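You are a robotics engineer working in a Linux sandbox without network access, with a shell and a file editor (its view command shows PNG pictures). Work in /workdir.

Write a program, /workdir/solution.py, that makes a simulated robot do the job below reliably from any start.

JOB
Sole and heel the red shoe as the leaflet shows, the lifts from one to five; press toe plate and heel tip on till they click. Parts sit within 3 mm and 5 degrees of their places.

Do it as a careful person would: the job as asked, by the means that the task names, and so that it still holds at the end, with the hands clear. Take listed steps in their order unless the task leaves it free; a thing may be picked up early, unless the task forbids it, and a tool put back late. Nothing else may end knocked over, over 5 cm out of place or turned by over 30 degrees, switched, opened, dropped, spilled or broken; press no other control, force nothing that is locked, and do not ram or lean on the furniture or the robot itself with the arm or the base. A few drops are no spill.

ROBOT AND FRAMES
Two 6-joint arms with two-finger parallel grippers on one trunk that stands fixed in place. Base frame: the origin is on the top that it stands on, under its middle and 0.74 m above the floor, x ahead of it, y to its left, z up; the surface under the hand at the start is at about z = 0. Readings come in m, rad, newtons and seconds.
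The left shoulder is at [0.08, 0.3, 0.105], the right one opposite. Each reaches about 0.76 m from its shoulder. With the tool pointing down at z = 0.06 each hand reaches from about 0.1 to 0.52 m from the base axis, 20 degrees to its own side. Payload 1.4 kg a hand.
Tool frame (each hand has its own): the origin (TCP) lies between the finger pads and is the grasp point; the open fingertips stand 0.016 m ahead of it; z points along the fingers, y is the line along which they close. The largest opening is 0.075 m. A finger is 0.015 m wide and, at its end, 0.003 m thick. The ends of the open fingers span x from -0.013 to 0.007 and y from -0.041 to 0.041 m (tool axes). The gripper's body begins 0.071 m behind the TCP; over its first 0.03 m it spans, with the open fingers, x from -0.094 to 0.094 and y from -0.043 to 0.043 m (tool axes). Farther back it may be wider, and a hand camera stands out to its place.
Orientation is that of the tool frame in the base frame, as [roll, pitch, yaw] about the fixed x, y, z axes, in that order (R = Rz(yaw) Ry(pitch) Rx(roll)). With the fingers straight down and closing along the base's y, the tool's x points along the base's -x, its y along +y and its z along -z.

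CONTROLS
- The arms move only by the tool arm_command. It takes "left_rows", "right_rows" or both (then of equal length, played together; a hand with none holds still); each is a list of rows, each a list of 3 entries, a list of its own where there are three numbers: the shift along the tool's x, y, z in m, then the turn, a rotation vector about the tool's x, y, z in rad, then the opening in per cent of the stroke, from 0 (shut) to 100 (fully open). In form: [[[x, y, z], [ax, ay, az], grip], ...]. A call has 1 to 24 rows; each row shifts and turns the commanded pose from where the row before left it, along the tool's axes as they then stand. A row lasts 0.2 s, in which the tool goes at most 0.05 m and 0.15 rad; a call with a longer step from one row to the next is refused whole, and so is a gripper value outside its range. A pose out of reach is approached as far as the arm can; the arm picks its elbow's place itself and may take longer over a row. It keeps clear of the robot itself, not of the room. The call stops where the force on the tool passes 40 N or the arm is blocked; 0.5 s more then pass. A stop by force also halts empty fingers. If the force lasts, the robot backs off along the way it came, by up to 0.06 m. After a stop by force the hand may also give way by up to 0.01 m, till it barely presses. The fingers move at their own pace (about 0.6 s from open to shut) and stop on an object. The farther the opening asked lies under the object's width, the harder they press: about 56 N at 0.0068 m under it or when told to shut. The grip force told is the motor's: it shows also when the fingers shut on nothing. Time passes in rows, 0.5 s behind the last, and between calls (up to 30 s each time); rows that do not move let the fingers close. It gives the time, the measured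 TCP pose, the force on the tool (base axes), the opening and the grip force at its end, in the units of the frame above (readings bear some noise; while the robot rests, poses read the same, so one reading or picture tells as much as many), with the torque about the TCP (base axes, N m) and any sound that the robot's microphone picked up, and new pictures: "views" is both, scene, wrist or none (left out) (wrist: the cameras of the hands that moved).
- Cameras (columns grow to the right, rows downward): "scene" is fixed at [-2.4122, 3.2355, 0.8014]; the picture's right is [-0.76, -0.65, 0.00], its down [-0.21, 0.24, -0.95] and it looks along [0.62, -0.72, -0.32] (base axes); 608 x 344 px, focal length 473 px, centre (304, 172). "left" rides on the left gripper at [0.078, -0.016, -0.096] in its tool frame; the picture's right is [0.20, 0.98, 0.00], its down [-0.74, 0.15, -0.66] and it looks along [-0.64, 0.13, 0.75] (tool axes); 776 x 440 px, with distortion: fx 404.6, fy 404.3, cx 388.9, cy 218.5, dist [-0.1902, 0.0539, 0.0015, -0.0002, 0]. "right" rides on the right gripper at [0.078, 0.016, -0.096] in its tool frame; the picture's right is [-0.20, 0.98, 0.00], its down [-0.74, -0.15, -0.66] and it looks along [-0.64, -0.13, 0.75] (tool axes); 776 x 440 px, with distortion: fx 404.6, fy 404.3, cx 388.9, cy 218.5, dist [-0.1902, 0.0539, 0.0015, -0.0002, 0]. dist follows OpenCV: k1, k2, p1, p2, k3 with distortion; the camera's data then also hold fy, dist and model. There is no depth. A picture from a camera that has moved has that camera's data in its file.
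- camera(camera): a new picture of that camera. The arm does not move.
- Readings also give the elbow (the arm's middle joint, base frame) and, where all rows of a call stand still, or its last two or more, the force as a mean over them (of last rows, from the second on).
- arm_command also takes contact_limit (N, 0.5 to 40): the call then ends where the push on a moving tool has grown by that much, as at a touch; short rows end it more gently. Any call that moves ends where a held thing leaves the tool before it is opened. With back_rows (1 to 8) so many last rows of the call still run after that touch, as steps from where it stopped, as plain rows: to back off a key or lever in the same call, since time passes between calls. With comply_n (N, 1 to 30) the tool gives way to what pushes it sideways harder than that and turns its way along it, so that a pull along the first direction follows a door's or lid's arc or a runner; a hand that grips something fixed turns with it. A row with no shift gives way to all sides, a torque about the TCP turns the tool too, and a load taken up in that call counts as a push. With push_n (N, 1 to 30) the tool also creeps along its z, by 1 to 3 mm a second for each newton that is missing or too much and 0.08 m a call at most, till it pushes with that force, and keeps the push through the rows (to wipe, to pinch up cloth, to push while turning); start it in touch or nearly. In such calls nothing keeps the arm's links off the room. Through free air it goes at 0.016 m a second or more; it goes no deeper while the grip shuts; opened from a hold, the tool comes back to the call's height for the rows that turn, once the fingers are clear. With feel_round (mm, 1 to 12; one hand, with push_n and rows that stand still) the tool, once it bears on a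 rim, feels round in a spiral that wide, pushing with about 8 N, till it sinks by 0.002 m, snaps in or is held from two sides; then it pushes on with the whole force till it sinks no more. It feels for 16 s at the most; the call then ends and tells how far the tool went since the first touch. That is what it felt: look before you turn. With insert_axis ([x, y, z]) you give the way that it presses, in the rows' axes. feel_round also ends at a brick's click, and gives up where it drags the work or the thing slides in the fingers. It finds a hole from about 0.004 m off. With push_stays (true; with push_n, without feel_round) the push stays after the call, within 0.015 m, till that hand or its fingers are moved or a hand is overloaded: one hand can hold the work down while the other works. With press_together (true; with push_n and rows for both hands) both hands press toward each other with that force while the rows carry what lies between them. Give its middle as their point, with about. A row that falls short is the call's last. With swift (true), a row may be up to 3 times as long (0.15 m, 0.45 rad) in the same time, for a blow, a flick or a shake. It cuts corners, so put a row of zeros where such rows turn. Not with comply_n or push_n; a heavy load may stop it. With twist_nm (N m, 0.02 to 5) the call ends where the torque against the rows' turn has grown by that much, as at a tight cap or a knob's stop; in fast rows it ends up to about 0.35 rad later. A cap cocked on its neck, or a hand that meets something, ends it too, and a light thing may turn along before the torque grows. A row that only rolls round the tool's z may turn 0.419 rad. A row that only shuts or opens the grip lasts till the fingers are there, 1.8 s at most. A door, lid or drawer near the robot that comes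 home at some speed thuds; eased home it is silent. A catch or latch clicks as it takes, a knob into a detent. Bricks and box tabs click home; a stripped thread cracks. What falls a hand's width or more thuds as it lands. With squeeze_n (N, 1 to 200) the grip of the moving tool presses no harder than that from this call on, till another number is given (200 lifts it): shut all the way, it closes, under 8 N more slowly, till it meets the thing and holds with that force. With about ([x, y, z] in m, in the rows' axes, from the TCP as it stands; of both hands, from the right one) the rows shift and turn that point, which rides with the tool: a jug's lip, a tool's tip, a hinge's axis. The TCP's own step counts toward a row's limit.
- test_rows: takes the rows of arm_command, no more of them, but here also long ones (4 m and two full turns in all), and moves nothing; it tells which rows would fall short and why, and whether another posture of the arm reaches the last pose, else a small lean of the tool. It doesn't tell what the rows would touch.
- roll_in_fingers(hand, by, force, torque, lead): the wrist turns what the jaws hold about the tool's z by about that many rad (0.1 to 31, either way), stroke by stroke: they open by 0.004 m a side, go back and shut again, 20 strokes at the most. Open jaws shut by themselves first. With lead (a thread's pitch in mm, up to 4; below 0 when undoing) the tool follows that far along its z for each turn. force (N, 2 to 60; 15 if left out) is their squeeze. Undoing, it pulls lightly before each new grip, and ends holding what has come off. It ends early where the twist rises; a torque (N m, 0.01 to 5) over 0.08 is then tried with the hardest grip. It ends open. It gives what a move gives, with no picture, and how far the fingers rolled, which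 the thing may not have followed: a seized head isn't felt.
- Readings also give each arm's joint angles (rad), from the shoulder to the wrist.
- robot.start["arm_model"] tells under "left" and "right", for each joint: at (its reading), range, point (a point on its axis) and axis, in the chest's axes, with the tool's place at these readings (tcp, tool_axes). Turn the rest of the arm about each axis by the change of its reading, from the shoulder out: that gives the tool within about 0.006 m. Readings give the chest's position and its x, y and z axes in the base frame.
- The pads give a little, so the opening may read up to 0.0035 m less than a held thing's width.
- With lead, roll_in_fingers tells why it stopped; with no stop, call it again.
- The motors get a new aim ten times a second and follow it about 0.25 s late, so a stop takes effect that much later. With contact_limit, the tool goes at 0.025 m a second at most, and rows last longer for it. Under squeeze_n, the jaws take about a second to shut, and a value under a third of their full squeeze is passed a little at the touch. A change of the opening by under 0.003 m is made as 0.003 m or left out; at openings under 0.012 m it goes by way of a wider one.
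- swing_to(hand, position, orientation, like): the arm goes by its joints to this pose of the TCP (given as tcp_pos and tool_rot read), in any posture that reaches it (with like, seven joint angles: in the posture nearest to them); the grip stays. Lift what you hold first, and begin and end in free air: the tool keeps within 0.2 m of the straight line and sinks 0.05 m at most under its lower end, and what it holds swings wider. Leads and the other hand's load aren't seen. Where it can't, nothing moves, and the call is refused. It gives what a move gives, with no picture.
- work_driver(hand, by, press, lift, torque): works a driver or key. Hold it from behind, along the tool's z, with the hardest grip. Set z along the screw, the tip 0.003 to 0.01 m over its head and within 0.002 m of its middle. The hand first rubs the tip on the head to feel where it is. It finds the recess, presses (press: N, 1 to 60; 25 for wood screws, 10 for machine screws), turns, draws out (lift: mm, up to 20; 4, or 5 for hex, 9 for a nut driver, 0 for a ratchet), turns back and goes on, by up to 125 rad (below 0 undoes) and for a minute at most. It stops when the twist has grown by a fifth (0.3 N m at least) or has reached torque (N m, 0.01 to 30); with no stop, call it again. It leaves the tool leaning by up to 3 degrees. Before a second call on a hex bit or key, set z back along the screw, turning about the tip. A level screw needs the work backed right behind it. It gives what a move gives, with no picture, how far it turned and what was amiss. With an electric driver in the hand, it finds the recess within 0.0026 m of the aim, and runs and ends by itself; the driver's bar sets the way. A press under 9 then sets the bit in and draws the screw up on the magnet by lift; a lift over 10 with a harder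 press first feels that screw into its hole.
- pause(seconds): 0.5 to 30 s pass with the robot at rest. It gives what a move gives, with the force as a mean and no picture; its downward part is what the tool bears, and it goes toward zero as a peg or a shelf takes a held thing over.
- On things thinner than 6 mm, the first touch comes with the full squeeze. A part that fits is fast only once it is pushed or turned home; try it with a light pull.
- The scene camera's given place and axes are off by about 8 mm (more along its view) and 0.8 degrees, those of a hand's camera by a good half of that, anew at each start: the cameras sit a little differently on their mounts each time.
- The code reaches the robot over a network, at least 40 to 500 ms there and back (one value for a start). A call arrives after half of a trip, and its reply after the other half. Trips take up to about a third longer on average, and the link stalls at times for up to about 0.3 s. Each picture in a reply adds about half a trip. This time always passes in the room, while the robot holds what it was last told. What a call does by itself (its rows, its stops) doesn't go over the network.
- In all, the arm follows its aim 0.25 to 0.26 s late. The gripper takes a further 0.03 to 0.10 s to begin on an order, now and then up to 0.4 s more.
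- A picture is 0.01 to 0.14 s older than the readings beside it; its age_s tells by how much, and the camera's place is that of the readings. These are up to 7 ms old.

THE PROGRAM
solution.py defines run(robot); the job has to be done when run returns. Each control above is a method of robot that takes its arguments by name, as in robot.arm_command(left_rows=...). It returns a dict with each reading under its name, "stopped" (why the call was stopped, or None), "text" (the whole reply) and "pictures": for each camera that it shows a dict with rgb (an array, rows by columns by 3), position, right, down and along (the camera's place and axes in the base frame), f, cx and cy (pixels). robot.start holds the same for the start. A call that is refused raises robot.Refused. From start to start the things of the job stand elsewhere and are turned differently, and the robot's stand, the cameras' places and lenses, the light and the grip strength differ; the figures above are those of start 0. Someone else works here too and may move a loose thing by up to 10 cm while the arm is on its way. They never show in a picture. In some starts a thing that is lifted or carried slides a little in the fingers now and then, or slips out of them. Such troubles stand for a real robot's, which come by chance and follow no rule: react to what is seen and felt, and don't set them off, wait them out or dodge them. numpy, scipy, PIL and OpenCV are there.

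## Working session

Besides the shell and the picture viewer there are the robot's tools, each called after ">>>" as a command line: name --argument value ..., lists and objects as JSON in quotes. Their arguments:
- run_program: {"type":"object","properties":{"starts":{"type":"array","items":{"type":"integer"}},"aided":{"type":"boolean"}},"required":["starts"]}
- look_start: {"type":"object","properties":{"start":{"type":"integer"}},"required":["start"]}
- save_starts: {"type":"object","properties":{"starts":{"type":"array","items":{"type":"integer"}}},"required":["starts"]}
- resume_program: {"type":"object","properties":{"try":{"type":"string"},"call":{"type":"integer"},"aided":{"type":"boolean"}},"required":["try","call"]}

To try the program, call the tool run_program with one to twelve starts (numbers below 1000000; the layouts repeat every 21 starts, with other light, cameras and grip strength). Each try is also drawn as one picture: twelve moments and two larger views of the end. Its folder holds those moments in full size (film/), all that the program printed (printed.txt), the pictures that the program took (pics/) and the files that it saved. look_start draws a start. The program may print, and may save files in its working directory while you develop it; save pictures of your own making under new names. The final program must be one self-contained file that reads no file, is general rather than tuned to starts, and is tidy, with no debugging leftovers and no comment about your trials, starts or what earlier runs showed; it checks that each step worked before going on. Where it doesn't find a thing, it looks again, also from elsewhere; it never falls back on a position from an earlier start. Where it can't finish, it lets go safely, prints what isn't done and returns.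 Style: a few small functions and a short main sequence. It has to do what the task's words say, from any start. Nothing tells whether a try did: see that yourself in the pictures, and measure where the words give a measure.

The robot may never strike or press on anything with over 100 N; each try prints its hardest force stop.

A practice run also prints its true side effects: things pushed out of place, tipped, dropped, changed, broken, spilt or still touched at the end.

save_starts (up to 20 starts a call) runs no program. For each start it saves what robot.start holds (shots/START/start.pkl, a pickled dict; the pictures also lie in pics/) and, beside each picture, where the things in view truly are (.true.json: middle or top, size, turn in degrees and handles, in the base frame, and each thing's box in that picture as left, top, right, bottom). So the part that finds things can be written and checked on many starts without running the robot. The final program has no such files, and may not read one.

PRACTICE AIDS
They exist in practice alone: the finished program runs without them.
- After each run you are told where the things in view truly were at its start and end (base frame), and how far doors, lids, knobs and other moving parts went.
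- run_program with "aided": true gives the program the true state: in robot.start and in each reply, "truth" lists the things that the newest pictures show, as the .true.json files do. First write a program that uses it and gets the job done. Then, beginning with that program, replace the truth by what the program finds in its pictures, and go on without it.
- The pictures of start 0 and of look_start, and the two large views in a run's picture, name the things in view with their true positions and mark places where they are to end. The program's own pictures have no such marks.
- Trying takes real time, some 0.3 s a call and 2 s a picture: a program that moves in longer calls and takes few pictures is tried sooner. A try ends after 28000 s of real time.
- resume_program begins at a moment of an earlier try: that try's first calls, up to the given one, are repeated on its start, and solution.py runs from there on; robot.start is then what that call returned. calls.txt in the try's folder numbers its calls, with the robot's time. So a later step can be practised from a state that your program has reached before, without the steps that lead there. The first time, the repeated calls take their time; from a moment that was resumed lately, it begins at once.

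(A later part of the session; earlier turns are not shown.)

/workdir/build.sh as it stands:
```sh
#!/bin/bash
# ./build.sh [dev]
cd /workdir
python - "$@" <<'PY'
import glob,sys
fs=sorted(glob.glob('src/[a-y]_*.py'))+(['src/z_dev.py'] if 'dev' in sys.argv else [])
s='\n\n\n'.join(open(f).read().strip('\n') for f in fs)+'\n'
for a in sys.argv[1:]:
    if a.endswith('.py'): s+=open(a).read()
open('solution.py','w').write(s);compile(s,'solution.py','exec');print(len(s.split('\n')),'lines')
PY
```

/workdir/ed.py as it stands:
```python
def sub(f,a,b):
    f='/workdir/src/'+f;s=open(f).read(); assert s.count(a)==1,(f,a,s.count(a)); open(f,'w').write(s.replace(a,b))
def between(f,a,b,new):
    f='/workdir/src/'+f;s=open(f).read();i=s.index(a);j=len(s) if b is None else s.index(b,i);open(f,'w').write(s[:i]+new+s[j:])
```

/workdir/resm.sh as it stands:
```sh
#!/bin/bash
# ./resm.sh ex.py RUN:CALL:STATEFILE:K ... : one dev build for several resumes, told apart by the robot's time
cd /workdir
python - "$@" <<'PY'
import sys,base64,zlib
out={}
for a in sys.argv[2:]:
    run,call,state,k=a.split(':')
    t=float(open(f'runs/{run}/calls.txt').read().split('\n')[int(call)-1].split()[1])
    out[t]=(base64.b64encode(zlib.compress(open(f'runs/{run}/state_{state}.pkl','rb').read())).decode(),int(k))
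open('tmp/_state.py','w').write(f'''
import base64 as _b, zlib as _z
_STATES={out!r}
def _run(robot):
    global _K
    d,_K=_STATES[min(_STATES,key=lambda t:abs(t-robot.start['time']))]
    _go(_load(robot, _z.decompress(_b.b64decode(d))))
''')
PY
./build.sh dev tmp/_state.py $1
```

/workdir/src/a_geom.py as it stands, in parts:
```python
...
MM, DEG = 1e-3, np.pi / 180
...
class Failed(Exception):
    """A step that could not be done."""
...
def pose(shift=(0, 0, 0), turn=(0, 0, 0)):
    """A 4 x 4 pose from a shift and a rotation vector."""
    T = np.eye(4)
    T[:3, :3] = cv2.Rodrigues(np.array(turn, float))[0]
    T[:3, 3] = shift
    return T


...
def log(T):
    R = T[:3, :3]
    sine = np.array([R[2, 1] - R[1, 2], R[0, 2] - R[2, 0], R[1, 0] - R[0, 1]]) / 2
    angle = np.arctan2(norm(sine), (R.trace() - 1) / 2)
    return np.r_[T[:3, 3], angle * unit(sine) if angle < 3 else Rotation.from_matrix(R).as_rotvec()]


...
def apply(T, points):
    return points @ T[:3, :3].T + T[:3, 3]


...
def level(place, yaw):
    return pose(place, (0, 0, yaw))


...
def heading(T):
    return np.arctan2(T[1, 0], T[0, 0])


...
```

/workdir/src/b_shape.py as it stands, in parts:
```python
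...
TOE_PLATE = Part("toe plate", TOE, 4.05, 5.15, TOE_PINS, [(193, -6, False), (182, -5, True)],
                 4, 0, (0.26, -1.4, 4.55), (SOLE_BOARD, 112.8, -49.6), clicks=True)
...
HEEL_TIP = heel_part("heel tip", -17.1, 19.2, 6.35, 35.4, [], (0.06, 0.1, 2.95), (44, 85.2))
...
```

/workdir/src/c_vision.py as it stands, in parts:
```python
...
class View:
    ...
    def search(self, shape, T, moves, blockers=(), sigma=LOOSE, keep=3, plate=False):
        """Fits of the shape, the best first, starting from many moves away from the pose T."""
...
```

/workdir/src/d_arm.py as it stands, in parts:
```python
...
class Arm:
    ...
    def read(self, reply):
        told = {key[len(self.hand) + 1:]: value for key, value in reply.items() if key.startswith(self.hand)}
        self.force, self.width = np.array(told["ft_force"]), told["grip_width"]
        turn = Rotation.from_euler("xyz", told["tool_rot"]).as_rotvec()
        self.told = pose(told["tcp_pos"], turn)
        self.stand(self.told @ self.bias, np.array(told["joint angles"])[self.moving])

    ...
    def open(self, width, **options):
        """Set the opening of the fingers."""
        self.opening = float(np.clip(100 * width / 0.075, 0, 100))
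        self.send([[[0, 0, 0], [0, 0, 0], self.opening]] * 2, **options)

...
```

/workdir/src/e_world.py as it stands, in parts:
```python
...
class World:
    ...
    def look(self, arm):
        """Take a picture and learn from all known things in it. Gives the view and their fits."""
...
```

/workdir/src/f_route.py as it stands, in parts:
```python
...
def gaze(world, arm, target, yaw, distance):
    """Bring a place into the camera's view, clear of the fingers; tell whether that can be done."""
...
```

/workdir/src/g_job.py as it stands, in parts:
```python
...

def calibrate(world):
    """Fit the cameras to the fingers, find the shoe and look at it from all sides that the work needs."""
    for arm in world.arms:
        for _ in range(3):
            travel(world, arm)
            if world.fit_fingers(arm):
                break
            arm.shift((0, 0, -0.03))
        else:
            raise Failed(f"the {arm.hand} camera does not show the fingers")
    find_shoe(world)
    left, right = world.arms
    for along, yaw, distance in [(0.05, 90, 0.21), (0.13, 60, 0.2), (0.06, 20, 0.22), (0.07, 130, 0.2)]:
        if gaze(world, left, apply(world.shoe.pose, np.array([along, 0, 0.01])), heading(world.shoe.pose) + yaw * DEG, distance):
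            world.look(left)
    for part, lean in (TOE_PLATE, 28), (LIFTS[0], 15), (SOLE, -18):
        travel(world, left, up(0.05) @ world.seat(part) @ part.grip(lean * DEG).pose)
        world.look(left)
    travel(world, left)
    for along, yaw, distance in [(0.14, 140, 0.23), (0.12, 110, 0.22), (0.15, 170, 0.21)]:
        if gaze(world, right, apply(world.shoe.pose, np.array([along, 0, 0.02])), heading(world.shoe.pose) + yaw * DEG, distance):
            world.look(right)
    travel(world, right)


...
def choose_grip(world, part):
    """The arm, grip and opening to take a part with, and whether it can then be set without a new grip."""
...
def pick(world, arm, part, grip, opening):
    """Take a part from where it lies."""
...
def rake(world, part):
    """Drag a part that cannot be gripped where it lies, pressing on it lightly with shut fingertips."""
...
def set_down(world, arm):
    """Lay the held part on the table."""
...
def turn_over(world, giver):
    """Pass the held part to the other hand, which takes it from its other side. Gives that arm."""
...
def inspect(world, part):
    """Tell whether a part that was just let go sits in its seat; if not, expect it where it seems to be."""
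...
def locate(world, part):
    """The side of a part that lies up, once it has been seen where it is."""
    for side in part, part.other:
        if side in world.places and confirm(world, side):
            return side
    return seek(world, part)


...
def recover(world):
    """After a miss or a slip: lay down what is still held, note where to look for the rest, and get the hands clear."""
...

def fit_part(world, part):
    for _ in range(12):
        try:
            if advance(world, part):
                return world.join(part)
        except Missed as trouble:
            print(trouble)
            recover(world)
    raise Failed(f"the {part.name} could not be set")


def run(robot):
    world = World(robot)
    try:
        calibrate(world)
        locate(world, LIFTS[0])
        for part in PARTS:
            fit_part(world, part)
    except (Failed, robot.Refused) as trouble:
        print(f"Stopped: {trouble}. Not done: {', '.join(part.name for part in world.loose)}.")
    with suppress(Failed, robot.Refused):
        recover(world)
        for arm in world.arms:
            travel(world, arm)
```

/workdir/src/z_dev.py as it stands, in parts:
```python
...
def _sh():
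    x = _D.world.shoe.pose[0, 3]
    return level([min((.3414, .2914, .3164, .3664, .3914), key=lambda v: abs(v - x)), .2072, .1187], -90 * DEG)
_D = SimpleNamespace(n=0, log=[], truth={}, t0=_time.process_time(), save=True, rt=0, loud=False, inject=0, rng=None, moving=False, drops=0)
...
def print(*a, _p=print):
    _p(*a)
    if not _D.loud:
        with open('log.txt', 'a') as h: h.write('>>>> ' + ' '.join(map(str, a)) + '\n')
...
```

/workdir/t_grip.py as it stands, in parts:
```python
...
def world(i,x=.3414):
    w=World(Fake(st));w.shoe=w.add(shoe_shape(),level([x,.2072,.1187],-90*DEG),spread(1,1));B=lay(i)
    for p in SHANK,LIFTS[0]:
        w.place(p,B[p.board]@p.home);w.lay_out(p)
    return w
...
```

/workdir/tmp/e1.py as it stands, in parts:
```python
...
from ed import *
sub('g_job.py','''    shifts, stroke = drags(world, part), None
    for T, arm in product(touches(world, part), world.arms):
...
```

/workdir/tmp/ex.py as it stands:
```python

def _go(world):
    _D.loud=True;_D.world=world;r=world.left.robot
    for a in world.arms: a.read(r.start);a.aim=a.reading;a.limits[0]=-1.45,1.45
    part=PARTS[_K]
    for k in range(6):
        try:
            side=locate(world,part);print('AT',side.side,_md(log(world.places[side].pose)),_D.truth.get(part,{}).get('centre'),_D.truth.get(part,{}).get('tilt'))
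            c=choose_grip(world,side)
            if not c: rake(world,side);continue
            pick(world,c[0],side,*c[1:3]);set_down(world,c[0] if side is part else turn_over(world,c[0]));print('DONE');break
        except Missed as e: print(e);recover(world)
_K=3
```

View /workdir/tmp/v1.png

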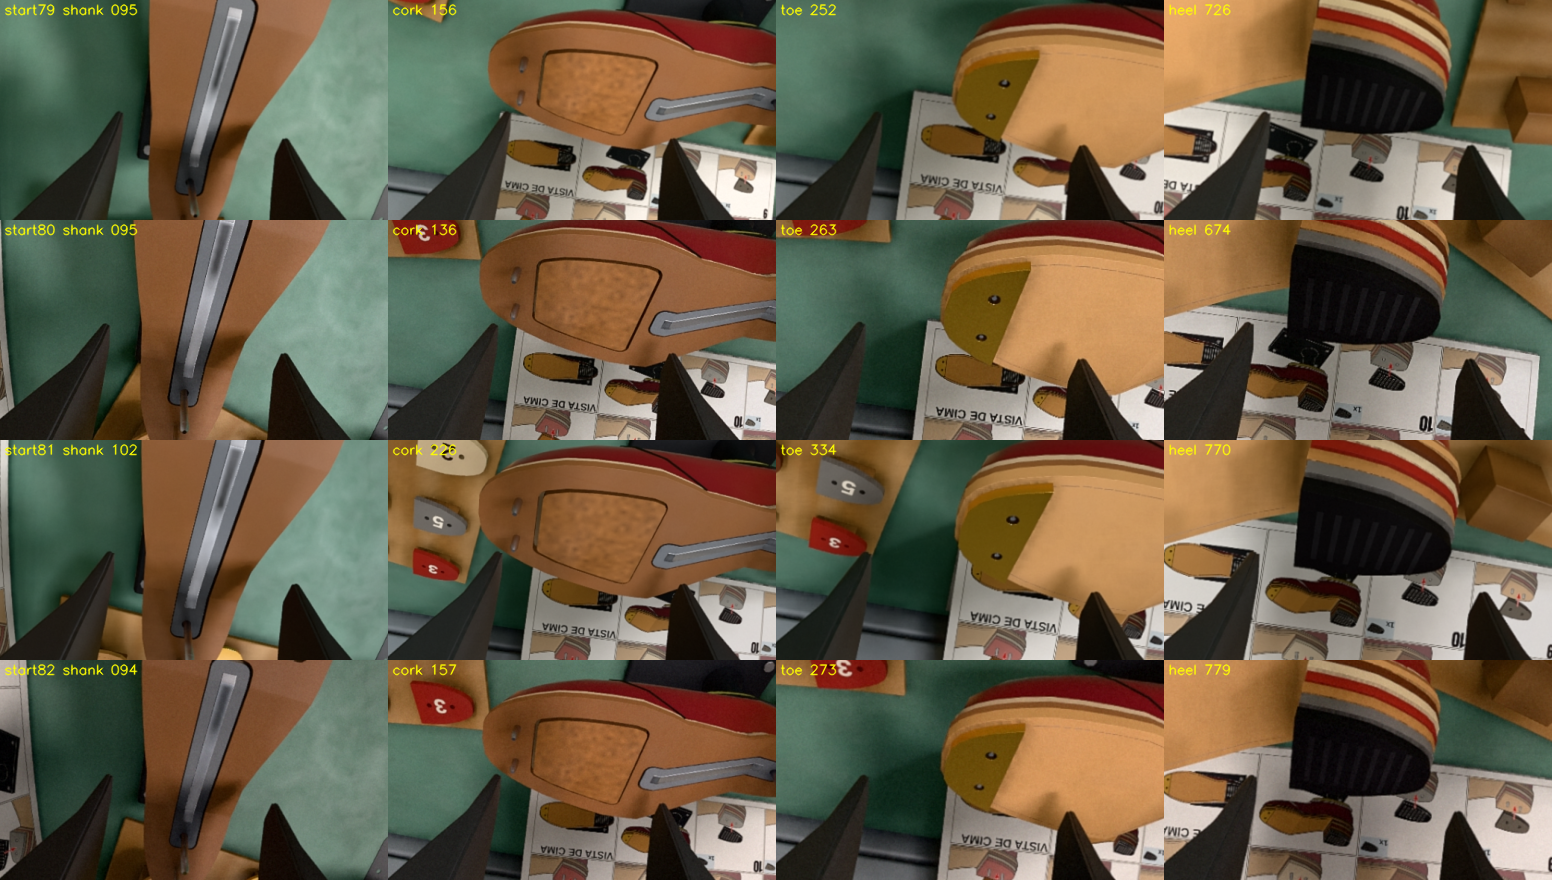

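View /workdir/tmp/v2.png

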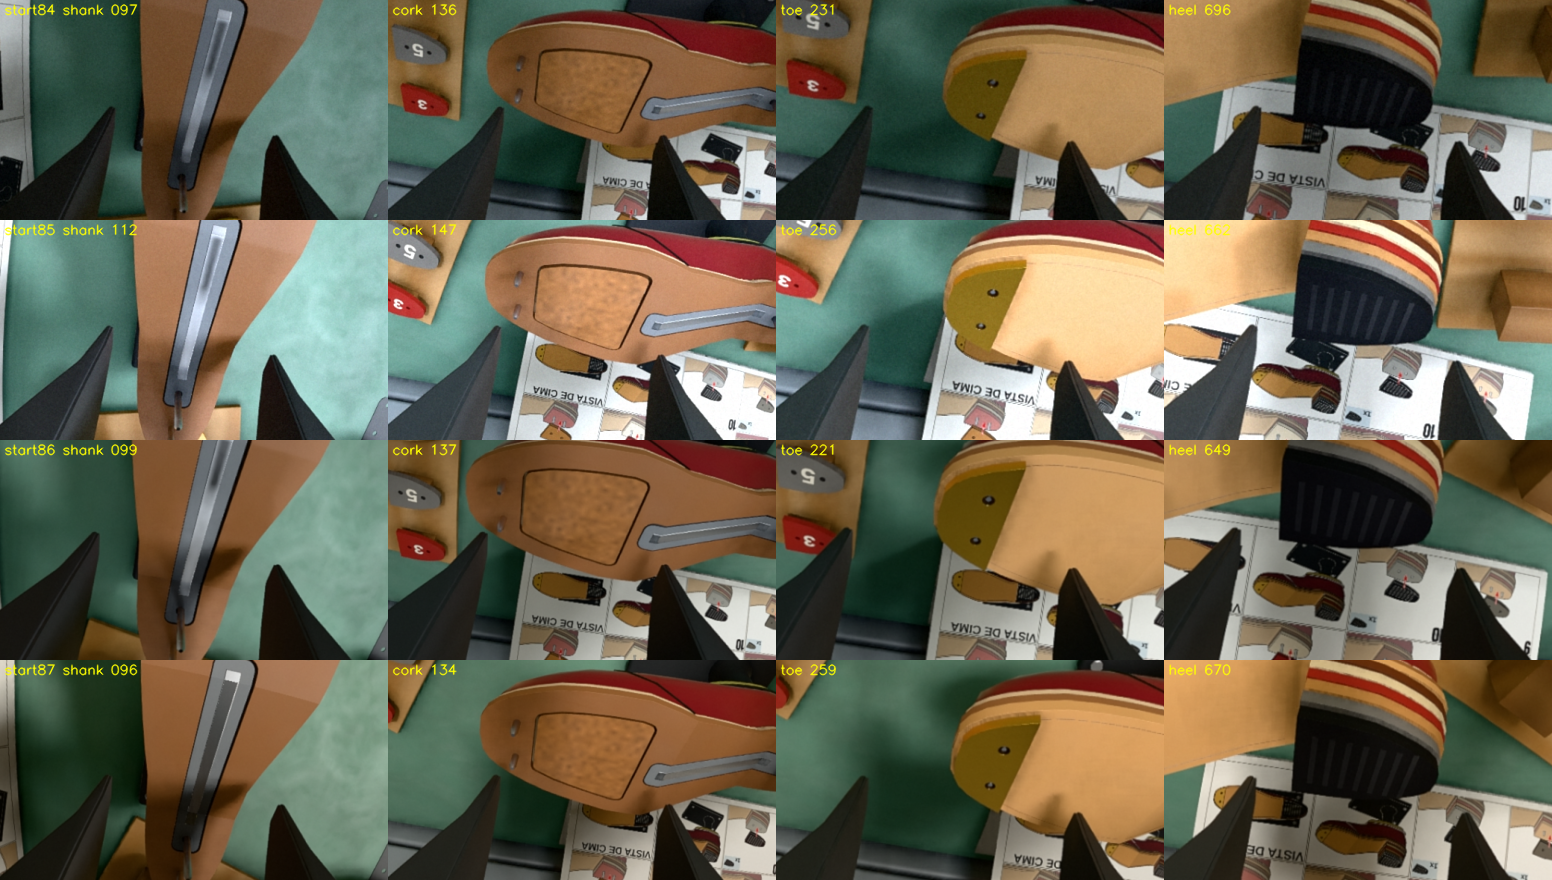

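```bash
cd /workdir && cat ex14.py; ls runs/039_start70 | grep -v jpg | tr '\n' ' '; echo; grep -a ">>>>" runs/039_start70/log.txt | tail -8 | cut -c1-200; awk -F'[][ ]' '$2>=300 && $2<=335' runs/039_start70/log.txt | cut -c1-170 | head -40
```

```text
_shut=shut
def shut(arm,part,T,grip):
    o=arm.open
    def op(w,**k):
        if 'squeeze_n' in k and part.name=='toe plate': k['squeeze_n']=_D.sq
        o(w,**k)
    arm.open=op
    try: return _shut(arm,part,T,grip)
    finally: del arm.open
def _run(robot):
    world=World(robot);_D.world=world;_D.save=False
    calibrate(world);locate(world,LIFTS[0]);part=TOE_PLATE;res=[]
    for k in range(16):
        _D.sq=(200,20)[k%2]
        try:
            side=locate(world,part);c=choose_grip(world,side)
            if not c: rake(world,side);continue
            arm,grip,opening,direct=c
            pick(world,arm,side,grip,opening)
            if direct: travel(world, arm, up(part.entry + 0.018) @ world.seat(part) @ inv(arm.grasp));world.look(arm)
            set_down(world,arm if side is part else turn_over(world,arm));res.append((_D.sq,'ok' if direct else 'ind'))
        except Missed as e: res.append((_D.sq,str(e)[14:24]));recover(world)
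        except Failed as e: print(e);break
    print(res)
calls.txt film film.png log.txt pics printed.txt solution.py 
>>>> the toe plate is not to be seen
>>>> [(200, 'ok'), (20, 'ok'), (200, 'ok'), (20, 'ok'), (200, 'ok'), (20, 'ok'), (200, 'ok'), (20, 'ok'), (200, 'ok'), (20, 'slipped fr')]
>>>> cpu 421
[301 466s]   look l lift2:0.91/0.8/1.3 lift5:0.83/0.7/1.3 toepl:0.90/0.8/1.2 loc [-0.1 -0.1 -0. ] F [-0.2 -0.7 -2.2] 
[301 466s] confirm toe plate
[303 473s]   look l shoe:0.73/0.7/0.2 lift2:0.96/0.9/0.5 lift3:0.89/0.8/1.2 lift5:0.94/0.9/0.8 toepl:0.84/0.7/1.3 loc [0.1 0.4 0.2] F [0.8 0.  2. ] 
[303 473s]    confirm -> <<run_path>.Arm object at 0x7fb676d12660>
[303 473s] choose_grip toe plate
[304 473s]   grip left tilt 21 [ 0. -0.  0.  0.  0. 90.] (np.float64(0.03577740740740741), True) at [159.   99.6   0.3  -0.   -0.  179.5]
[304 473s] pick left toe plate  
[307 480s]   look l lift1:0.74/0.7/1.3 lift2:0.93/0.8/1.2 lift4:0.81/0.7/1.3 lift5:0.90/0.8/1.3 toepl:0.90/0.8/1.2 loc [ 0.1  0.1 -0. ] F [ 0.4 -2.1  2. ] 
[309 482s]   look l lift2:0.93/0.8/1.2 lift5:0.82/0.6/1.3 toepl:0.91/0.8/1.2 loc [ 0.1  0.5 -0. ] F [0.2 1.  1.7] 
[312 485s]   look l lift2:0.89/0.7/0.3 lift3:0.92/0.8/0.3 lift5:0.84/0.5/0.6 toepl:0.92/0.9/1.2 loc [-0.1 -0.2  0. ] F [-0.9 -0.2  1.2] 
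[314 486s]   look l lift2:0.93/0.8/0.3 lift5:0.81/0.3/0.6 toepl:0.92/0.8/1.2 loc [ 0.1 -0.   0.1] F [-0.6  1.6  1.9] 
[317 490s]   held 0.84/1.0 moved [-0.1 -0.3 -0.4 -0.2 -0.  -0. ] w 0.0229
[317 490s]   look l lift3:0.82/0.7/0.9 lift5:0.82/0.7/0.3 loc [0.1 0.1 0. ] F [ 0.2 -0.4 -2.6] 
[318 493s]    !! stopped in row 5 (left hand): the held thing left the tool; the commanded p []
[318 493s] recover
[320 495s] seek toe plate
[322 499s]   look l lift2:0.93/0.9/1.0 lift3:0.92/0.9/1.3 lift4:0.92/0.8/1.0 lift5:0.95/0.9/0.3 corkf:0.85/0.7/0.5 loc [-0.   0.3  0.1] F [0.5 0.8 2. ] 
[324 508s]   look l shoe:0.84/0.8/0.6 lift1:0.76/0.6/0.7 lift2:0.94/0.9/1.3 lift3:0.87/0.7/0.6 lift4:0.85/0.5/0.7 lift5:0.91/0.8/1.2 heelt:0.97/0.9/0.3 loc [ 0.6  0.  -0.
[326 516s]   look l lift2:0.98/1.0/0.4 lift3:0.91/0.9/1.3 lift5:0.96/0.9/0.3 corkf:0.83/0.7/0.7 sole:0.85/0.7/0.3 loc [ 0.1 -0.4  0.1] F [ 0.8 -2.7  1.8] 
[329 530s]   look r lift1:0.91/0.9/1.2 lift2:0.93/0.9/1.2 lift3:0.79/0.6/1.2 lift5:0.77/0.6/1.2 heelt:0.94/0.9/1.0 loc [0.2 0.2 0.1] F [-0.3  0.   2.8] 
[332 544s]   look l shoe:0.82/0.7/1.5 lift1:0.86/0.7/1.3 lift3:0.90/0.8/1.3 lift4:0.82/0.7/0.9 lift5:0.92/0.8/0.6 loc [ 0.2 -0.3 -0.1] F [ 1.8 -0.8  2.6] 
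[334 552s]   look l shoe:0.80/0.7/1.3 lift3:0.90/0.8/1.3 lift5:0.91/0.8/0.4 sole:0.90/0.8/1.0 loc [ 0.1 -0.1 -0.4] F [-0.2 -0.3  1.9] 
```

```bash
cd /workdir && ls runs/038_start70 | grep fit_part | sort -t_ -k2 -n | head -2; S=$(ls runs/038_start70 | grep fit_part | sort -t_ -k2 -n | head -1); cp runs/038_start70/$S runs/039_start70/state_320_x.pkl
cat > ex17.py <<'E'

def _go(world):
    _D.loud=False;_D.world=world;r=world.left.robot
    for a in world.arms: a.read(r.start) if a.hand+'_tcp_pos' in r.start else 0;a.aim=a.reading;a.limits[0]=-1.45,1.45
    part=TOE_PLATE;world.places.pop(part,None);world.last[part.name]=np.array([.17,.1,.1]);world.stock=[p for p in world.stock if p is not part]
    for k in range(7):
        try:
            side=locate(world,part);print('AT',side.side,_md(log(world.places[side].pose)),_D.truth.get(part,{}).get('centre'),_D.truth.get(part,{}).get('tilt'))
            c=choose_grip(world,side)
            if not c: rake(world,side);continue
            pick(world,c[0],side,*c[1:3]);set_down(world,c[0] if side is part else turn_over(world,c[0]));print('DONE');break
        except Missed as e: print(e);recover(world)
E
./resm.sh ex17.py 039_start70:320:320_x:3
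```

```text
state_32_fit_part.pkl
state_93_fit_part.pkl
1838 lines
```

>>> resume_program --try "039_start70" --call 320 --aided true

```text
start 70: the program ran to its end; ended at 646 s after 81 calls; force stops 0; side effects: none; picture: runs/046_start70/film.png
truly, at the start (base frame, m): leather sole middle [0.372, 0.407, 0.04], turned -93.0 degrees; leaflet middle [0.562, 0.273, 0.133], turned -89.0 degrees; parts board middle [0.313, 0.41, 0.027], turned -93.0 degrees; parts board middle [0.21, -0.084, 0.01], turned -84.0 degrees
truly, at the end (base frame, m): cork filler middle [0.262, 0.359, 0.022], turned -93.0 degrees; leather sole middle [0.372, 0.407, 0.04], turned -93.0 degrees; heel lift middle [0.12, -0.044, 0.023], turned -84.0 degrees; heel lift middle [0.289, -0.026, 0.023], turned -84.0 degrees; heel lift middle [0.131, -0.137, 0.023], turned -84.0 degrees; toe plate middle [0.181, 0.117, 0.002], turned -101.0 degrees; rubber heel tip middle [0.3, -0.119, 0.023], turned -84.0 degrees; parts board middle [0.21, -0.084, 0.01], turned -84.0 degrees; parts board middle [0.313, 0.41, 0.027], turned -93.0 degrees; leaflet middle [0.562, 0.273, 0.133], turned -89.0 degrees
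AT 1 [ 163.3   97.6   10.5 -125.6   -7.6  125.3] [0.161, 0.095, 0.012] 90
AT -1 [149.   98.4  -0.2  -0.   -0.  -11.4] [0.149, 0.095, 0.002] 180
DONE
cpu 39
```

```bash
cd /workdir && python - <<'E'
from ed import sub,between
sub('g_job.py','''def calibrate(world):''','''def view_shoe(world, arm, along, yaw, distance):
    """Look at a place along the shoe from one side."""
    shoe = world.shoe.pose
    if gaze(world, arm, apply(shoe, np.array([along, 0, 0.015])), heading(shoe) + yaw * DEG, distance):
        world.look(arm)


def calibrate(world):''')
sub('g_job.py','''    for along, yaw, distance in [(0.05, 90, 0.21), (0.13, 60, 0.2), (0.06, 20, 0.22), (0.07, 130, 0.2)]:
        if gaze(world, left, apply(world.shoe.pose, np.array([along, 0, 0.01])), heading(world.shoe.pose) + yaw * DEG, distance):
            world.look(left)
''','''    for side in (0.05, 90, 0.21), (0.13, 60, 0.2), (0.06, 20, 0.22), (0.07, 130, 0.2):
        view_shoe(world, left, *side)
''')
sub('g_job.py','''    for along, yaw, distance in [(0.14, 140, 0.23), (0.12, 110, 0.22), (0.15, 170, 0.21)]:
        if gaze(world, right, apply(world.shoe.pose, np.array([along, 0, 0.02])), heading(world.shoe.pose) + yaw * DEG, distance):
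            world.look(right)
''','''    for side in (0.14, 140, 0.23), (0.12, 110, 0.22), (0.15, 170, 0.21):
        view_shoe(world, right, *side)
''')
sub('g_job.py','''def run(robot):''','''def review(world):
    """Look at the finished shoe once more: the parts that close it must still sit in their seats."""
    world.loose = [TOE_PLATE, HEEL_TIP]
    for side in (0.1, 90, 0.23), (0.13, 60, 0.21), (0.06, 110, 0.21):
        view_shoe(world, world.left, *side)
        world.loose = [part for part in world.loose if not inspect(world, part)]
        if not world.loose:
            return
    raise Failed("a last look does not show every part in its seat")


def run(robot):''')
sub('g_job.py','''            fit_part(world, part)
    except''','''            fit_part(world, part)
        review(world)
    except''')
sub('z_dev.py',"""    x = _D.world.shoe.pose[0, 3]
    return level([min((.3414, .2914, .3164, .3664, .3914), key""","""    x = _D.world.shoe.pose[0, 3]
    return level([min((.3414, .2914), key""")
E
./build.sh dev
```

```text
1836 lines
```

>>> run_program --starts '[88,89,90,91,92,93,94,95]' --aided true

```text
start 88: the program ran to its end; ended at 840 s after 640 calls; force stops 0; side effects: none; picture: runs/047_start88/film.png
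truly, at the start (base frame, m): leather sole middle [0.37, 0.385, 0.04], turned -99.0 degrees; heel lift middle [0.362, -0.167, 0.023], turned -91.0 degrees; heel lift middle [0.449, -0.078, 0.023], turned -91.0 degrees; heel lift middle [0.364, -0.077, 0.023], turned -91.0 degrees; rubber heel tip middle [0.446, -0.171, 0.023], turned -91.0 degrees; parts board middle [0.311, 0.394, 0.027], turned -99.0 degrees; parts board middle [0.362, -0.125, 0.01], turned -91.0 degrees; leaflet middle [0.621, 0.104, 0.133], turned -92.0 degrees
truly, at the end (base frame, m): leather sole middle [0.339, 0.115, 0.139], turned -90.0 degrees; heel lift middle [0.341, 0.2, 0.127], turned -90.0 degrees; heel lift middle [0.341, 0.199, 0.133], turned -90.0 degrees; heel lift middle [0.341, 0.199, 0.139], turned -90.0 degrees; heel lift middle [0.341, 0.198, 0.145], turned -90.0 degrees; heel lift middle [0.341, 0.197, 0.151], turned -90.0 degrees; toe plate middle [0.336, 0.014, 0.16], turned -90.0 degrees; rubber heel tip middle [0.341, 0.196, 0.158], turned -90.0 degrees; parts board middle [0.311, 0.394, 0.027], turned -99.0 degrees; parts board middle [0.362, -0.125, 0.01], turned -91.0 degrees
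cpu 115

start 89: the program ran to its end; ended at 787 s after 677 calls; force stops 0; side effects: none; picture: runs/047_start89/film.png
truly, at the start (base frame, m): cork filler middle [0.235, 0.298, 0.022], turned -88.0 degrees; leather sole middle [0.341, 0.355, 0.04], turned -88.0 degrees; heel lift middle [0.156, -0.049, 0.023], turned -96.0 degrees; heel lift middle [0.324, -0.069, 0.023], turned -96.0 degrees; heel lift middle [0.145, -0.142, 0.023], turned -96.0 degrees; heel lift middle [0.24, -0.06, 0.023], turned -96.0 degrees; leaflet middle [0.547, 0.242, 0.133], turned -89.0 degrees; parts board middle [0.283, 0.353, 0.027], turned -88.0 degrees; parts board middle [0.235, -0.108, 0.01], turned -96.0 degrees
truly, at the end (base frame, m): leather sole middle [0.339, 0.115, 0.139], turned -90.0 degrees; heel lift middle [0.341, 0.2, 0.127], turned -90.0 degrees; heel lift middle [0.341, 0.199, 0.133], turned -90.0 degrees; heel lift middle [0.341, 0.199, 0.139], turned -90.0 degrees; heel lift middle [0.341, 0.197, 0.145], turned -90.0 degrees; heel lift middle [0.341, 0.197, 0.151], turned -90.0 degrees; toe plate middle [0.336, 0.014, 0.16], turned -90.0 degrees; rubber heel tip middle [0.341, 0.196, 0.158], turned -90.0 degrees; parts board middle [0.283, 0.353, 0.027], turned -88.0 degrees; parts board middle [0.235, -0.108, 0.01], turned -96.0 degrees; leaflet middle [0.547, 0.242, 0.133], turned -89.0 degrees
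cpu 128

start 90: the program ran to its end; ended at 821 s after 618 calls; force stops 0; side effects: none; picture: runs/047_start90/film.png
truly, at the start (base frame, m): cork filler middle [0.256, 0.314, 0.022], turned -75.0 degrees; leather sole middle [0.346, 0.394, 0.04], turned -75.0 degrees; heel lift middle [0.278, -0.15, 0.023], turned -73.0 degrees; heel lift middle [0.169, -0.088, 0.023], turned -73.0 degrees; heel lift middle [0.332, -0.038, 0.023], turned -73.0 degrees; heel lift middle [0.197, -0.177, 0.023], turned -73.0 degrees; heel lift middle [0.251, -0.064, 0.023], turned -73.0 degrees; rubber heel tip middle [0.36, -0.127, 0.023], turned -73.0 degrees; parts board middle [0.289, 0.378, 0.027], turned -75.0 degrees; leaflet middle [0.571, 0.149, 0.133], turned -94.0 degrees; parts board middle [0.265, -0.11, 0.01], turned -73.0 degrees
truly, at the end (base frame, m): leather sole middle [0.339, 0.115, 0.139], turned -90.0 degrees; heel lift middle [0.341, 0.2, 0.127], turned -90.0 degrees; heel lift middle [0.341, 0.199, 0.133], turned -90.0 degrees; heel lift middle [0.341, 0.199, 0.139], turned -90.0 degrees; heel lift middle [0.341, 0.198, 0.145], turned -90.0 degrees; heel lift middle [0.341, 0.197, 0.151], turned -90.0 degrees; toe plate middle [0.336, 0.014, 0.16], turned -90.0 degrees; rubber heel tip middle [0.341, 0.196, 0.158], turned -90.0 degrees; parts board middle [0.289, 0.378, 0.027], turned -75.0 degrees; parts board middle [0.265, -0.11, 0.01], turned -73.0 degrees; leaflet middle [0.571, 0.149, 0.133], turned -94.0 degrees
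cpu 114

start 91: the program ran to its end; ended at 747 s after 626 calls; force stops 0; side effects: none; picture: runs/047_start91/film.png
truly, at the start (base frame, m): leather sole middle [0.372, 0.407, 0.04], turned -93.0 degrees; leaflet middle [0.562, 0.273, 0.133], turned -89.0 degrees; parts board middle [0.313, 0.41, 0.027], turned -93.0 degrees; parts board middle [0.21, -0.084, 0.01], turned -84.0 degrees
truly, at the end (base frame, m): leather sole middle [0.289, 0.115, 0.139], turned -90.0 degrees; heel lift middle [0.291, 0.199, 0.127], turned -91.0 degrees; heel lift middle [0.291, 0.199, 0.133], turned -90.0 degrees; heel lift middle [0.291, 0.198, 0.139], turned -90.0 degrees; heel lift middle [0.291, 0.198, 0.145], turned -90.0 degrees; heel lift middle [0.291, 0.197, 0.151], turned -90.0 degrees; toe plate middle [0.286, 0.014, 0.16], turned -90.0 degrees; rubber heel tip middle [0.291, 0.196, 0.158], turned -89.0 degrees; parts board middle [0.313, 0.41, 0.027], turned -93.0 degrees; parts board middle [0.21, -0.084, 0.01], turned -84.0 degrees; leaflet middle [0.562, 0.273, 0.133], turned -89.0 degrees
The heel tip slipped from the fingers.
cpu 136

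start 92: the program ran to its end; ended at 686 s after 580 calls; force stops 0; side effects: none; picture: runs/047_start92/film.png
truly, at the start (base frame, m): shank middle [0.316, 0.48, 0.039], turned -95.0 degrees; cork filler middle [0.308, 0.374, 0.022], turned -95.0 degrees; leather sole middle [0.42, 0.419, 0.04], turned -95.0 degrees; heel lift middle [0.36, -0.153, 0.023], turned -78.0 degrees; heel lift middle [0.258, -0.081, 0.023], turned -78.0 degrees; heel lift middle [0.425, -0.047, 0.023], turned -78.0 degrees; rubber heel tip middle [0.444, -0.139, 0.023], turned -78.0 degrees; parts board middle [0.361, 0.424, 0.027], turned -95.0 degrees; leaflet middle [0.61, 0.225, 0.133], turned -88.0 degrees; parts board middle [0.351, -0.112, 0.01], turned -78.0 degrees
truly, at the end (base frame, m): leather sole middle [0.339, 0.115, 0.139], turned -90.0 degrees; heel lift middle [0.341, 0.2, 0.127], turned -90.0 degrees; heel lift middle [0.341, 0.199, 0.133], turned -90.0 degrees; heel lift middle [0.341, 0.198, 0.139], turned -90.0 degrees; heel lift middle [0.341, 0.198, 0.145], turned -90.0 degrees; heel lift middle [0.341, 0.197, 0.151], turned -90.0 degrees; toe plate middle [0.336, 0.014, 0.16], turned -90.0 degrees; rubber heel tip middle [0.341, 0.196, 0.158], turned -90.0 degrees; parts board middle [0.361, 0.424, 0.027], turned -95.0 degrees; parts board middle [0.351, -0.112, 0.01], turned -78.0 degrees; leaflet middle [0.61, 0.225, 0.133], turned -88.0 degrees
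cpu 100

start 93: the program ran to its end; ended at 1143 s after 741 calls; force stops 0; side effects: none; picture: runs/047_start93/film.png
truly, at the start (base frame, m): shank middle [0.328, 0.467, 0.039], turned -95.0 degrees; cork filler middle [0.319, 0.361, 0.022], turned -95.0 degrees; leather sole middle [0.432, 0.405, 0.04], turned -95.0 degrees; heel lift middle [0.368, -0.203, 0.023], turned -75.0 degrees; heel lift middle [0.426, -0.093, 0.023], turned -75.0 degrees; rubber heel tip middle [0.451, -0.184, 0.023], turned -75.0 degrees; parts board middle [0.373, 0.41, 0.027], turned -95.0 degrees; parts board middle [0.357, -0.163, 0.01], turned -75.0 degrees; leaflet middle [0.62, 0.254, 0.133], turned -90.0 degrees
truly, at the end (base frame, m): leather sole middle [0.339, 0.115, 0.139], turned -90.0 degrees; heel lift middle [0.341, 0.199, 0.127], turned -90.0 degrees; heel lift middle [0.341, 0.199, 0.133], turned -90.0 degrees; heel lift middle [0.341, 0.199, 0.139], turned -90.0 degrees; heel lift middle [0.341, 0.198, 0.145], turned -90.0 degrees; heel lift middle [0.341, 0.196, 0.151], turned -90.0 degrees; toe plate middle [0.336, 0.014, 0.16], turned -90.0 degrees; rubber heel tip middle [0.341, 0.196, 0.158], turned -90.0 degrees; parts board middle [0.373, 0.41, 0.027], turned -95.0 degrees; parts board middle [0.357, -0.163, 0.01], turned -75.0 degrees; leaflet middle [0.62, 0.254, 0.133], turned -90.0 degrees
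cpu 121

start 94: the program ran to its end; ended at 1310 s after 859 calls; force stops 0; side effects: none; picture: runs/047_start94/film.png
truly, at the start (base frame, m): cork filler middle [0.223, 0.303, 0.022], turned -89.0 degrees; leather sole middle [0.33, 0.358, 0.04], turned -89.0 degrees; heel lift middle [0.237, -0.202, 0.023], turned -98.0 degrees; heel lift middle [0.165, -0.1, 0.023], turned -98.0 degrees; heel lift middle [0.333, -0.123, 0.023], turned -98.0 degrees; heel lift middle [0.152, -0.193, 0.023], turned -98.0 degrees; heel lift middle [0.249, -0.113, 0.023], turned -98.0 degrees; toe plate middle [0.223, 0.243, 0.022], turned -89.0 degrees; rubber heel tip middle [0.321, -0.216, 0.023], turned -98.0 degrees; parts board middle [0.271, 0.358, 0.027], turned -89.0 degrees; leaflet middle [0.563, 0.151, 0.133], turned -89.0 degrees; parts board middle [0.242, -0.161, 0.01], turned -98.0 degrees
truly, at the end (base frame, m): leather sole middle [0.289, 0.115, 0.139], turned -90.0 degrees; heel lift middle [0.291, 0.199, 0.127], turned -90.0 degrees; heel lift middle [0.291, 0.198, 0.133], turned -90.0 degrees; heel lift middle [0.291, 0.198, 0.139], turned -90.0 degrees; heel lift middle [0.291, 0.198, 0.145], turned -90.0 degrees; heel lift middle [0.291, 0.197, 0.151], turned -90.0 degrees; toe plate middle [0.286, 0.014, 0.16], turned -90.0 degrees; rubber heel tip middle [0.291, 0.196, 0.158], turned -90.0 degrees; parts board middle [0.271, 0.358, 0.027], turned -89.0 degrees; parts board middle [0.242, -0.161, 0.01], turned -98.0 degrees; leaflet middle [0.563, 0.151, 0.133], turned -89.0 degrees
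The toe plate slipped from the fingers.
The toe plate is not where it was.
The fingers missed the toe plate.
cpu 276

start 95: the program ran to its end; ended at 753 s after 636 calls; force stops 0; side effects: none; picture: runs/047_start95/film.png
truly, at the start (base frame, m): cork filler middle [0.286, 0.353, 0.022], turned -82.0 degrees; leather sole middle [0.385, 0.421, 0.04], turned -82.0 degrees; heel lift middle [0.234, -0.179, 0.023], turned -101.0 degrees; heel lift middle [0.168, -0.073, 0.023], turned -101.0 degrees; heel lift middle [0.335, -0.107, 0.023], turned -101.0 degrees; toe plate middle [0.294, 0.293, 0.022], turned -82.0 degrees; rubber heel tip middle [0.317, -0.199, 0.023], turned -101.0 degrees; parts board middle [0.326, 0.413, 0.027], turned -82.0 degrees; leaflet middle [0.609, 0.173, 0.133], turned -90.0 degrees; parts board middle [0.242, -0.139, 0.01], turned -101.0 degrees
truly, at the end (base frame, m): leather sole middle [0.339, 0.115, 0.139], turned -90.0 degrees; heel lift middle [0.341, 0.2, 0.127], turned -90.0 degrees; heel lift middle [0.341, 0.199, 0.133], turned -90.0 degrees; heel lift middle [0.341, 0.198, 0.139], turned -90.0 degrees; heel lift middle [0.341, 0.198, 0.145], turned -90.0 degrees; heel lift middle [0.341, 0.197, 0.151], turned -90.0 degrees; toe plate middle [0.336, 0.014, 0.16], turned -90.0 degrees; rubber heel tip middle [0.341, 0.196, 0.158], turned -90.0 degrees; parts board middle [0.326, 0.413, 0.027], turned -82.0 degrees; parts board middle [0.242, -0.139, 0.01], turned -101.0 degrees; leaflet middle [0.609, 0.173, 0.133], turned -90.0 degrees
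cpu 107
```

```bash
cd /workdir; cat > odd.sh <<'E'
#!/bin/bash
# ./odd.sh NNN : only the out-of-the-ordinary lines of a batch, and the worst true miss of the seated parts
cd /workdir
for d in runs/$1_start*; do echo "== ${d#runs/}"; grep -a "inspected.*False\|>>>>\|NO GRIP\|\] rake\|\] sweep\|thread -> False\|confirm -> None\|FOUND\|turn_over" $d/log.txt | grep -av "cpu" | tail -n +3 | cut -c1-150
python - $d <<'P'
import sys,re,numpy as np
L=[l for l in open(sys.argv[1]+'/log.txt',errors='ignore') if 'inspected' in l and 'True' in l]
w=np.zeros(5)
for l in L:
    m=re.search(r'\] \[(.*?)\] yaw (-?\d+) tilt (\d+)',l)
    if m: w=np.maximum(w,np.abs([*map(float,m[1].split()),float(m[2]),float(m[3])]))
print('   inspected',len(L),'worst',w)
P
done
E
chmod +x odd.sh; ./odd.sh 047
```

```text
== 047_start88
   inspected 12 worst [0.7 0.6 0.8 0.  0. ]
== 047_start89
   inspected 12 worst [0.8 0.4 0.8 0.  0. ]
== 047_start90
   inspected 12 worst [0.9 0.6 0.8 0.  0. ]
== 047_start91
>>>> The heel tip slipped from the fingers.
[560 661s]   FOUND heel tip 1 [ 288.4 -118.1   21.    -0.     0.1  -59.3] truth [0.291, -0.12, 0.023] 0
   inspected 12 worst [0.6 0.6 0.8 1.  0. ]
== 047_start92
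   inspected 12 worst [0.6 0.6 0.8 0.  0. ]
== 047_start93
   inspected 12 worst [1.1 0.6 0.8 0.  0. ]
== 047_start94
>>>> The toe plate slipped from the fingers.
[227 323s]   FOUND toe plate 1 [ 216.   240.5   22.    -0.1    0.1 -127.4] truth [0.217, 0.237, 0.022] 0
>>>> The toe plate is not where it was.
[268 407s]   FOUND toe plate 1 [201.7 202.6   1.1  -0.    0.2 -94.1] truth [0.202, 0.201, 0.002] 0
[272 407s]   NO GRIP [201.7 202.6   1.1  -0.    0.2 -94.1]
[272 407s] rake toe plate
[302 477s]   FOUND toe plate 1 [200.4 191.    0.4   0.2  -0.1 -94.5] truth [0.201, 0.19, 0.002] 0
>>>> The fingers missed the toe plate.
[334 529s]    confirm -> None
[343 571s]   FOUND toe plate 1 [215.5 149.5   2.3  -0.    0.1 -14.9] truth [0.216, 0.148, 0.002] 0
   inspected 12 worst [0.9 0.6 0.8 0.  0. ]
== 047_start95
   inspected 12 worst [0.6 0.6 0.8 0.  0. ]
```

```bash
cd /workdir && awk -F'[][ ]' '$2>=192 && $2<=346' runs/047_start94/log.txt | grep -av "confirm\|advance" | cut -c1-190 | sed 's/loc \[[^]]*\]//'; echo; awk -F'[][ ]' '$2>=528 && $2<=556' runs/047_start91/log.txt | grep -av "confirm\|advance" | cut -c1-190| sed 's/loc \[[^]]*\]//'
```

```text
[192 253s]   look l toepl:0.82/0.7/1.2  F [-0.3 -2.5  0.9] 
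[192 253s] choose_grip toe plate
[193 253s]   grip left tilt 15 [-11.   1.   0.   0.   0. 180.] (np.float64(0.06568750000000001), False) at [221.8 245.1  21.3  -0.    0.5 -88.8]
[193 253s] pick left toe plate  
[196 264s]   look l toepl:0.80/0.8/1.0  F [-1.4  0.4  0.4] 
[198 266s]   look l toepl:0.78/0.7/1.0  F [0.3 0.6 0.8] 
[201 269s]   look l toepl:0.75/0.7/1.0  F [ 0.6 -1.4  1. ] 
[203 271s]   look l toepl:0.76/0.7/1.0  F [-0.3  1.6  1.9] 
[205 272s]   look l toepl:0.75/0.7/1.1  F [-3.1 -0.6 -0.2] 
[207 274s]   look l toepl:0.77/0.7/1.1  F [ 0.1  0.6 -1.2] 
[209 275s]   look l toepl:0.76/0.7/1.1  F [-0.1 -1.2  0.3] 
[211 279s]    !! stopped in row 3 (left hand): the held thing left the tool; the commanded p []
[211 279s] recover
[211 279s] set_down left
[211 279s] choose_berth left
[217 279s]   berth [ 160.  140.    0.    0.    0. -100.]
[220 294s] seek toe plate
[222 300s]   look l lift4:0.85/0.7/0.8  F [1.9 0.1 2. ] 
[224 311s]   look l toepl:0.79/0.8/1.3  F [ 0.3 -2.4  1.7] 
[225 311s]   look l toepl:0.80/0.8/1.3  F [ 0.3 -2.4  1.7] 
[227 323s]   look l shoe:0.84/0.8/0.2 toepl:0.81/0.7/1.1  F [-0.2  1.2  0.6] 
[227 323s]   FOUND toe plate 1 [ 216.   240.5   22.    -0.1    0.1 -127.4] truth [0.217, 0.237, 0.022] 0
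[227 323s] choose_grip toe plate
[228 323s]   grip left tilt 25 [-11.   1.   0.   0.   0. 180.] (np.float64(0.06568750000000001), False) at [ 216.   240.5   22.    -0.1    0.1 -127.4]
[228 323s] pick left toe plate  
[231 335s]   look l shoe:0.71/0.6/0.5 toepl:0.78/0.7/1.0  F [0.9 0.1 1.7] 
[233 338s]   look l toepl:0.77/0.7/1.0  F [ 0.1 -3.4 -0.1] 
[236 340s]   look l toepl:0.74/0.6/1.0  F [1.8 0.  1.7] 
[238 342s]   look l toepl:0.76/0.6/1.0  F [0.8 0.4 1. ] 
[241 345s]   held 0.71/0.9 moved [ 0.   0.2  0.1 -0.  -0.1  0.3] w 0.0532
[241 345s]   look l shoe:0.71/0.6/0.2  F [ 0.8 -0.3 -2.5] 
[241 345s] set_down left
[241 345s] choose_berth left
[244 345s]   berth [ 180.  120.    0.    0.   -0. -100.]
[246 356s]   held 0.84/0.9 moved [ 0.1 -0.2 -0.2  0.   0.1 -1.1] w 0.0532
[246 356s]   look l   F [-0.2  1.1  1.7] 
[248 359s]    !! stopped in row 4 (left hand): the force on the tool changed by as much as w []
[248 359s] let_go left
[252 363s]   look l toepl:0.86/0.8/1.0  F [-0.4 -0.4  0.2] 
[254 371s]   look l lift2:0.92/0.8/0.9 lift4:0.86/0.8/1.3 toepl:0.72/0.5/1.1  F [ 1.1 -1.2  1.9] 
[254 371s] choose_grip toe plate
[255 371s]   grip left tilt 21 [ 0. -0.  0.  0.  0. 90.] (np.float64(0.03577740740740741), True) at [ 179.5  122.7    2.1   -0.     0.  -101.4]
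[255 371s] pick left toe plate  
[258 378s]   look l lift3:0.81/0.7/1.3 lift5:0.82/0.5/0.8  F [-0.5  1.6  1.4] 
[258 378s] recover
[261 382s] seek toe plate
[263 385s]   look l lift2:0.91/0.9/1.3 lift4:0.87/0.8/0.9  F [-0.2  0.   2.4] 
[265 394s]   look l toepl:0.80/0.6/1.1  F [ 1.1 -0.1  2. ] 
[266 394s]   look l toepl:0.80/0.7/1.2  F [ 1.1 -0.1  2. ] 
[268 407s]   look l toepl:0.72/0.6/1.3  F [0.5 0.  1.7] 
[268 407s]   FOUND toe plate 1 [201.7 202.6   1.1  -0.    0.2 -94.1] truth [0.202, 0.201, 0.002] 0
[268 407s] choose_grip toe plate
[272 407s]   NO GRIP [201.7 202.6   1.1  -0.    0.2 -94.1]
[272 407s] rake toe plate
[272 407s] choose_stroke toe plate
[281 407s]   stroke left tilt 41 [0.18 0.2  0.02] [-0.01 -0.06  0.  ]
[284 427s]   look l shoe:0.71/0.7/0.5 toepl:0.81/0.8/1.1  F [-0.1  0.   1.3] 
[286 430s]   look l shoe:0.71/0.6/0.5 toepl:0.81/0.7/0.9  F [-0.2  3.2  0.7] 
[288 432s]   look l shoe:0.60/0.5/0.2 toepl:0.83/0.7/0.4  F [-0.8 -1.8  0.2] 
[295 451s] seek toe plate
[297 455s]   look l lift2:0.91/0.9/1.3 lift5:0.85/0.7/0.4  F [ 0.9 -1.   1.7] 
[299 464s]   look l lift5:0.88/0.8/0.7 toepl:0.74/0.6/1.1  F [ 1.3 -1.6  1.1] 
[300 464s]   look l lift5:0.88/0.8/0.7 toepl:0.72/0.6/1.1  F [ 1.3 -1.6  1.1] 
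[302 477s]   look l toepl:0.70/0.5/1.3  F [ 0.  -0.7  1.4] 
[302 477s]   FOUND toe plate 1 [200.4 191.    0.4   0.2  -0.1 -94.5] truth [0.201, 0.19, 0.002] 0
[302 477s] choose_grip toe plate
[309 477s]   grip left tilt 15 [-11.   1.   0.   0.   0. 180.] (np.float64(0.06568750000000001), False) at [200.4 191.    0.4   0.2  -0.1 -94.5]
[309 477s] pick left toe plate  
[313 493s]   look l toepl:0.89/0.9/1.0  F [0.6 0.7 1.5] 
[315 495s]   look l toepl:0.90/0.9/1.0  F [ 0.9 -0.3  1.5] 
[318 498s]   look l toepl:0.91/0.9/1.0  F [-0.1 -0.2  2.8] 
[320 499s]   look l toepl:0.89/0.8/1.1  F [-0.1  1.4  3.7] 
[321 502s] recover
[328 516s]   look l lift5:0.89/0.8/0.7  F [ 2.  -1.2  1.6] 
[330 518s]   look l   F [ 1.8 -1.   1.7] 
[332 523s]   look l   F [ 0.4 -1.   1.3] 
[334 529s]   look l shoe:0.76/0.7/0.2  F [ 1.7 -1.5  0.7] 
[334 529s] seek toe plate
[336 534s]   look l lift5:0.89/0.8/0.7  F [ 2.  -0.9  2.4] 
[338 545s]   look l   F [-1.6 -0.9 -1.4] 
[340 557s]   look l lift2:0.93/0.9/0.7 lift5:0.84/0.7/1.3 toepl:0.70/0.5/1.3  F [ 1.8 -2.1  1.3] 
[341 557s]   look l lift2:0.92/0.9/0.7 lift5:0.84/0.7/1.3 toepl:0.73/0.6/1.3  F [ 1.8 -2.1  1.3] 
[343 571s]   look l shoe:0.73/0.6/0.4 lift2:0.96/0.9/0.4 lift5:0.87/0.8/0.8 toepl:0.71/0.6/1.3  F [-0.4  1.1 -0.6] 
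[343 571s]   FOUND toe plate 1 [215.5 149.5   2.3  -0.    0.1 -14.9] truth [0.216, 0.148, 0.002] 0
[343 571s] choose_grip toe plate
[344 571s]   grip left tilt 25 [ 0. -0.  0.  0.  0. 90.] (np.float64(0.03577740740740741), False) at [215.5 149.5   2.3  -0.    0.1 -14.9]
[344 571s] pick left toe plate  

[530 617s] inspect lift 5
[531 617s]     check 0.65/1.3 False [-0.5 -0.7 -0.3  0.1  0.  -0.2]
[531 617s]   inspected lift 5 True [-0.5 -0.7 -0.3  0.1  0.  -0.2] [ 0.1 -0.4  0.1] yaw 0 tilt 0
[531 617s] fit_part heel tip
[534 624s]   look r heelt:0.95/0.9/1.0  F [-0.8 -0.1  0.1] 
[534 624s] choose_grip heel tip
[535 624s]   grip right tilt 15 [ 0.1 -0.   0.   0.   0.  90. ] (np.float64(0.0668245), False) at [ 296.4 -117.    21.6   -0.3    0.6  -83. ]
[535 624s] pick right heel tip  
[538 628s]   look r heelt:0.97/0.9/1.0  F [-0.8 -1.1 -1. ] 
[540 630s]   look r heelt:0.97/0.9/1.0  F [0.  0.7 1.7] 
[543 633s]   look r heelt:0.97/1.0/1.0  F [-0.9 -0.4  1. ] 
[545 634s]   look r heelt:0.97/0.9/1.0  F [-0.4  0.   2.1] 
[548 637s]     check 0.52/0.9 True [ 0.4 -4.8 -3.9  9.  -1.7 -2.8]
[548 637s]     check 0.60/0.9 True [ 0.7 -2.9 -5.7 12.4  4.3  3.7]
[548 637s]   held 0.60/0.9 moved [ 0.7 -2.9 -5.7 12.4  4.3  3.7] w 0.0514
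[548 637s]   look r   F [-0.7  0.  -2.5] 
[548 637s] set_down right
[548 637s] choose_berth right
[550 637s]   berth [ 140.  120.    0.   -0.   -0. -100.]
[551 643s]    !! stopped in row 1 (right hand): the held thing left the tool; the commanded  []
[551 643s] recover
[553 646s] seek heel tip
[555 649s]   look r   F [-0.1  0.5  0.8] 
```

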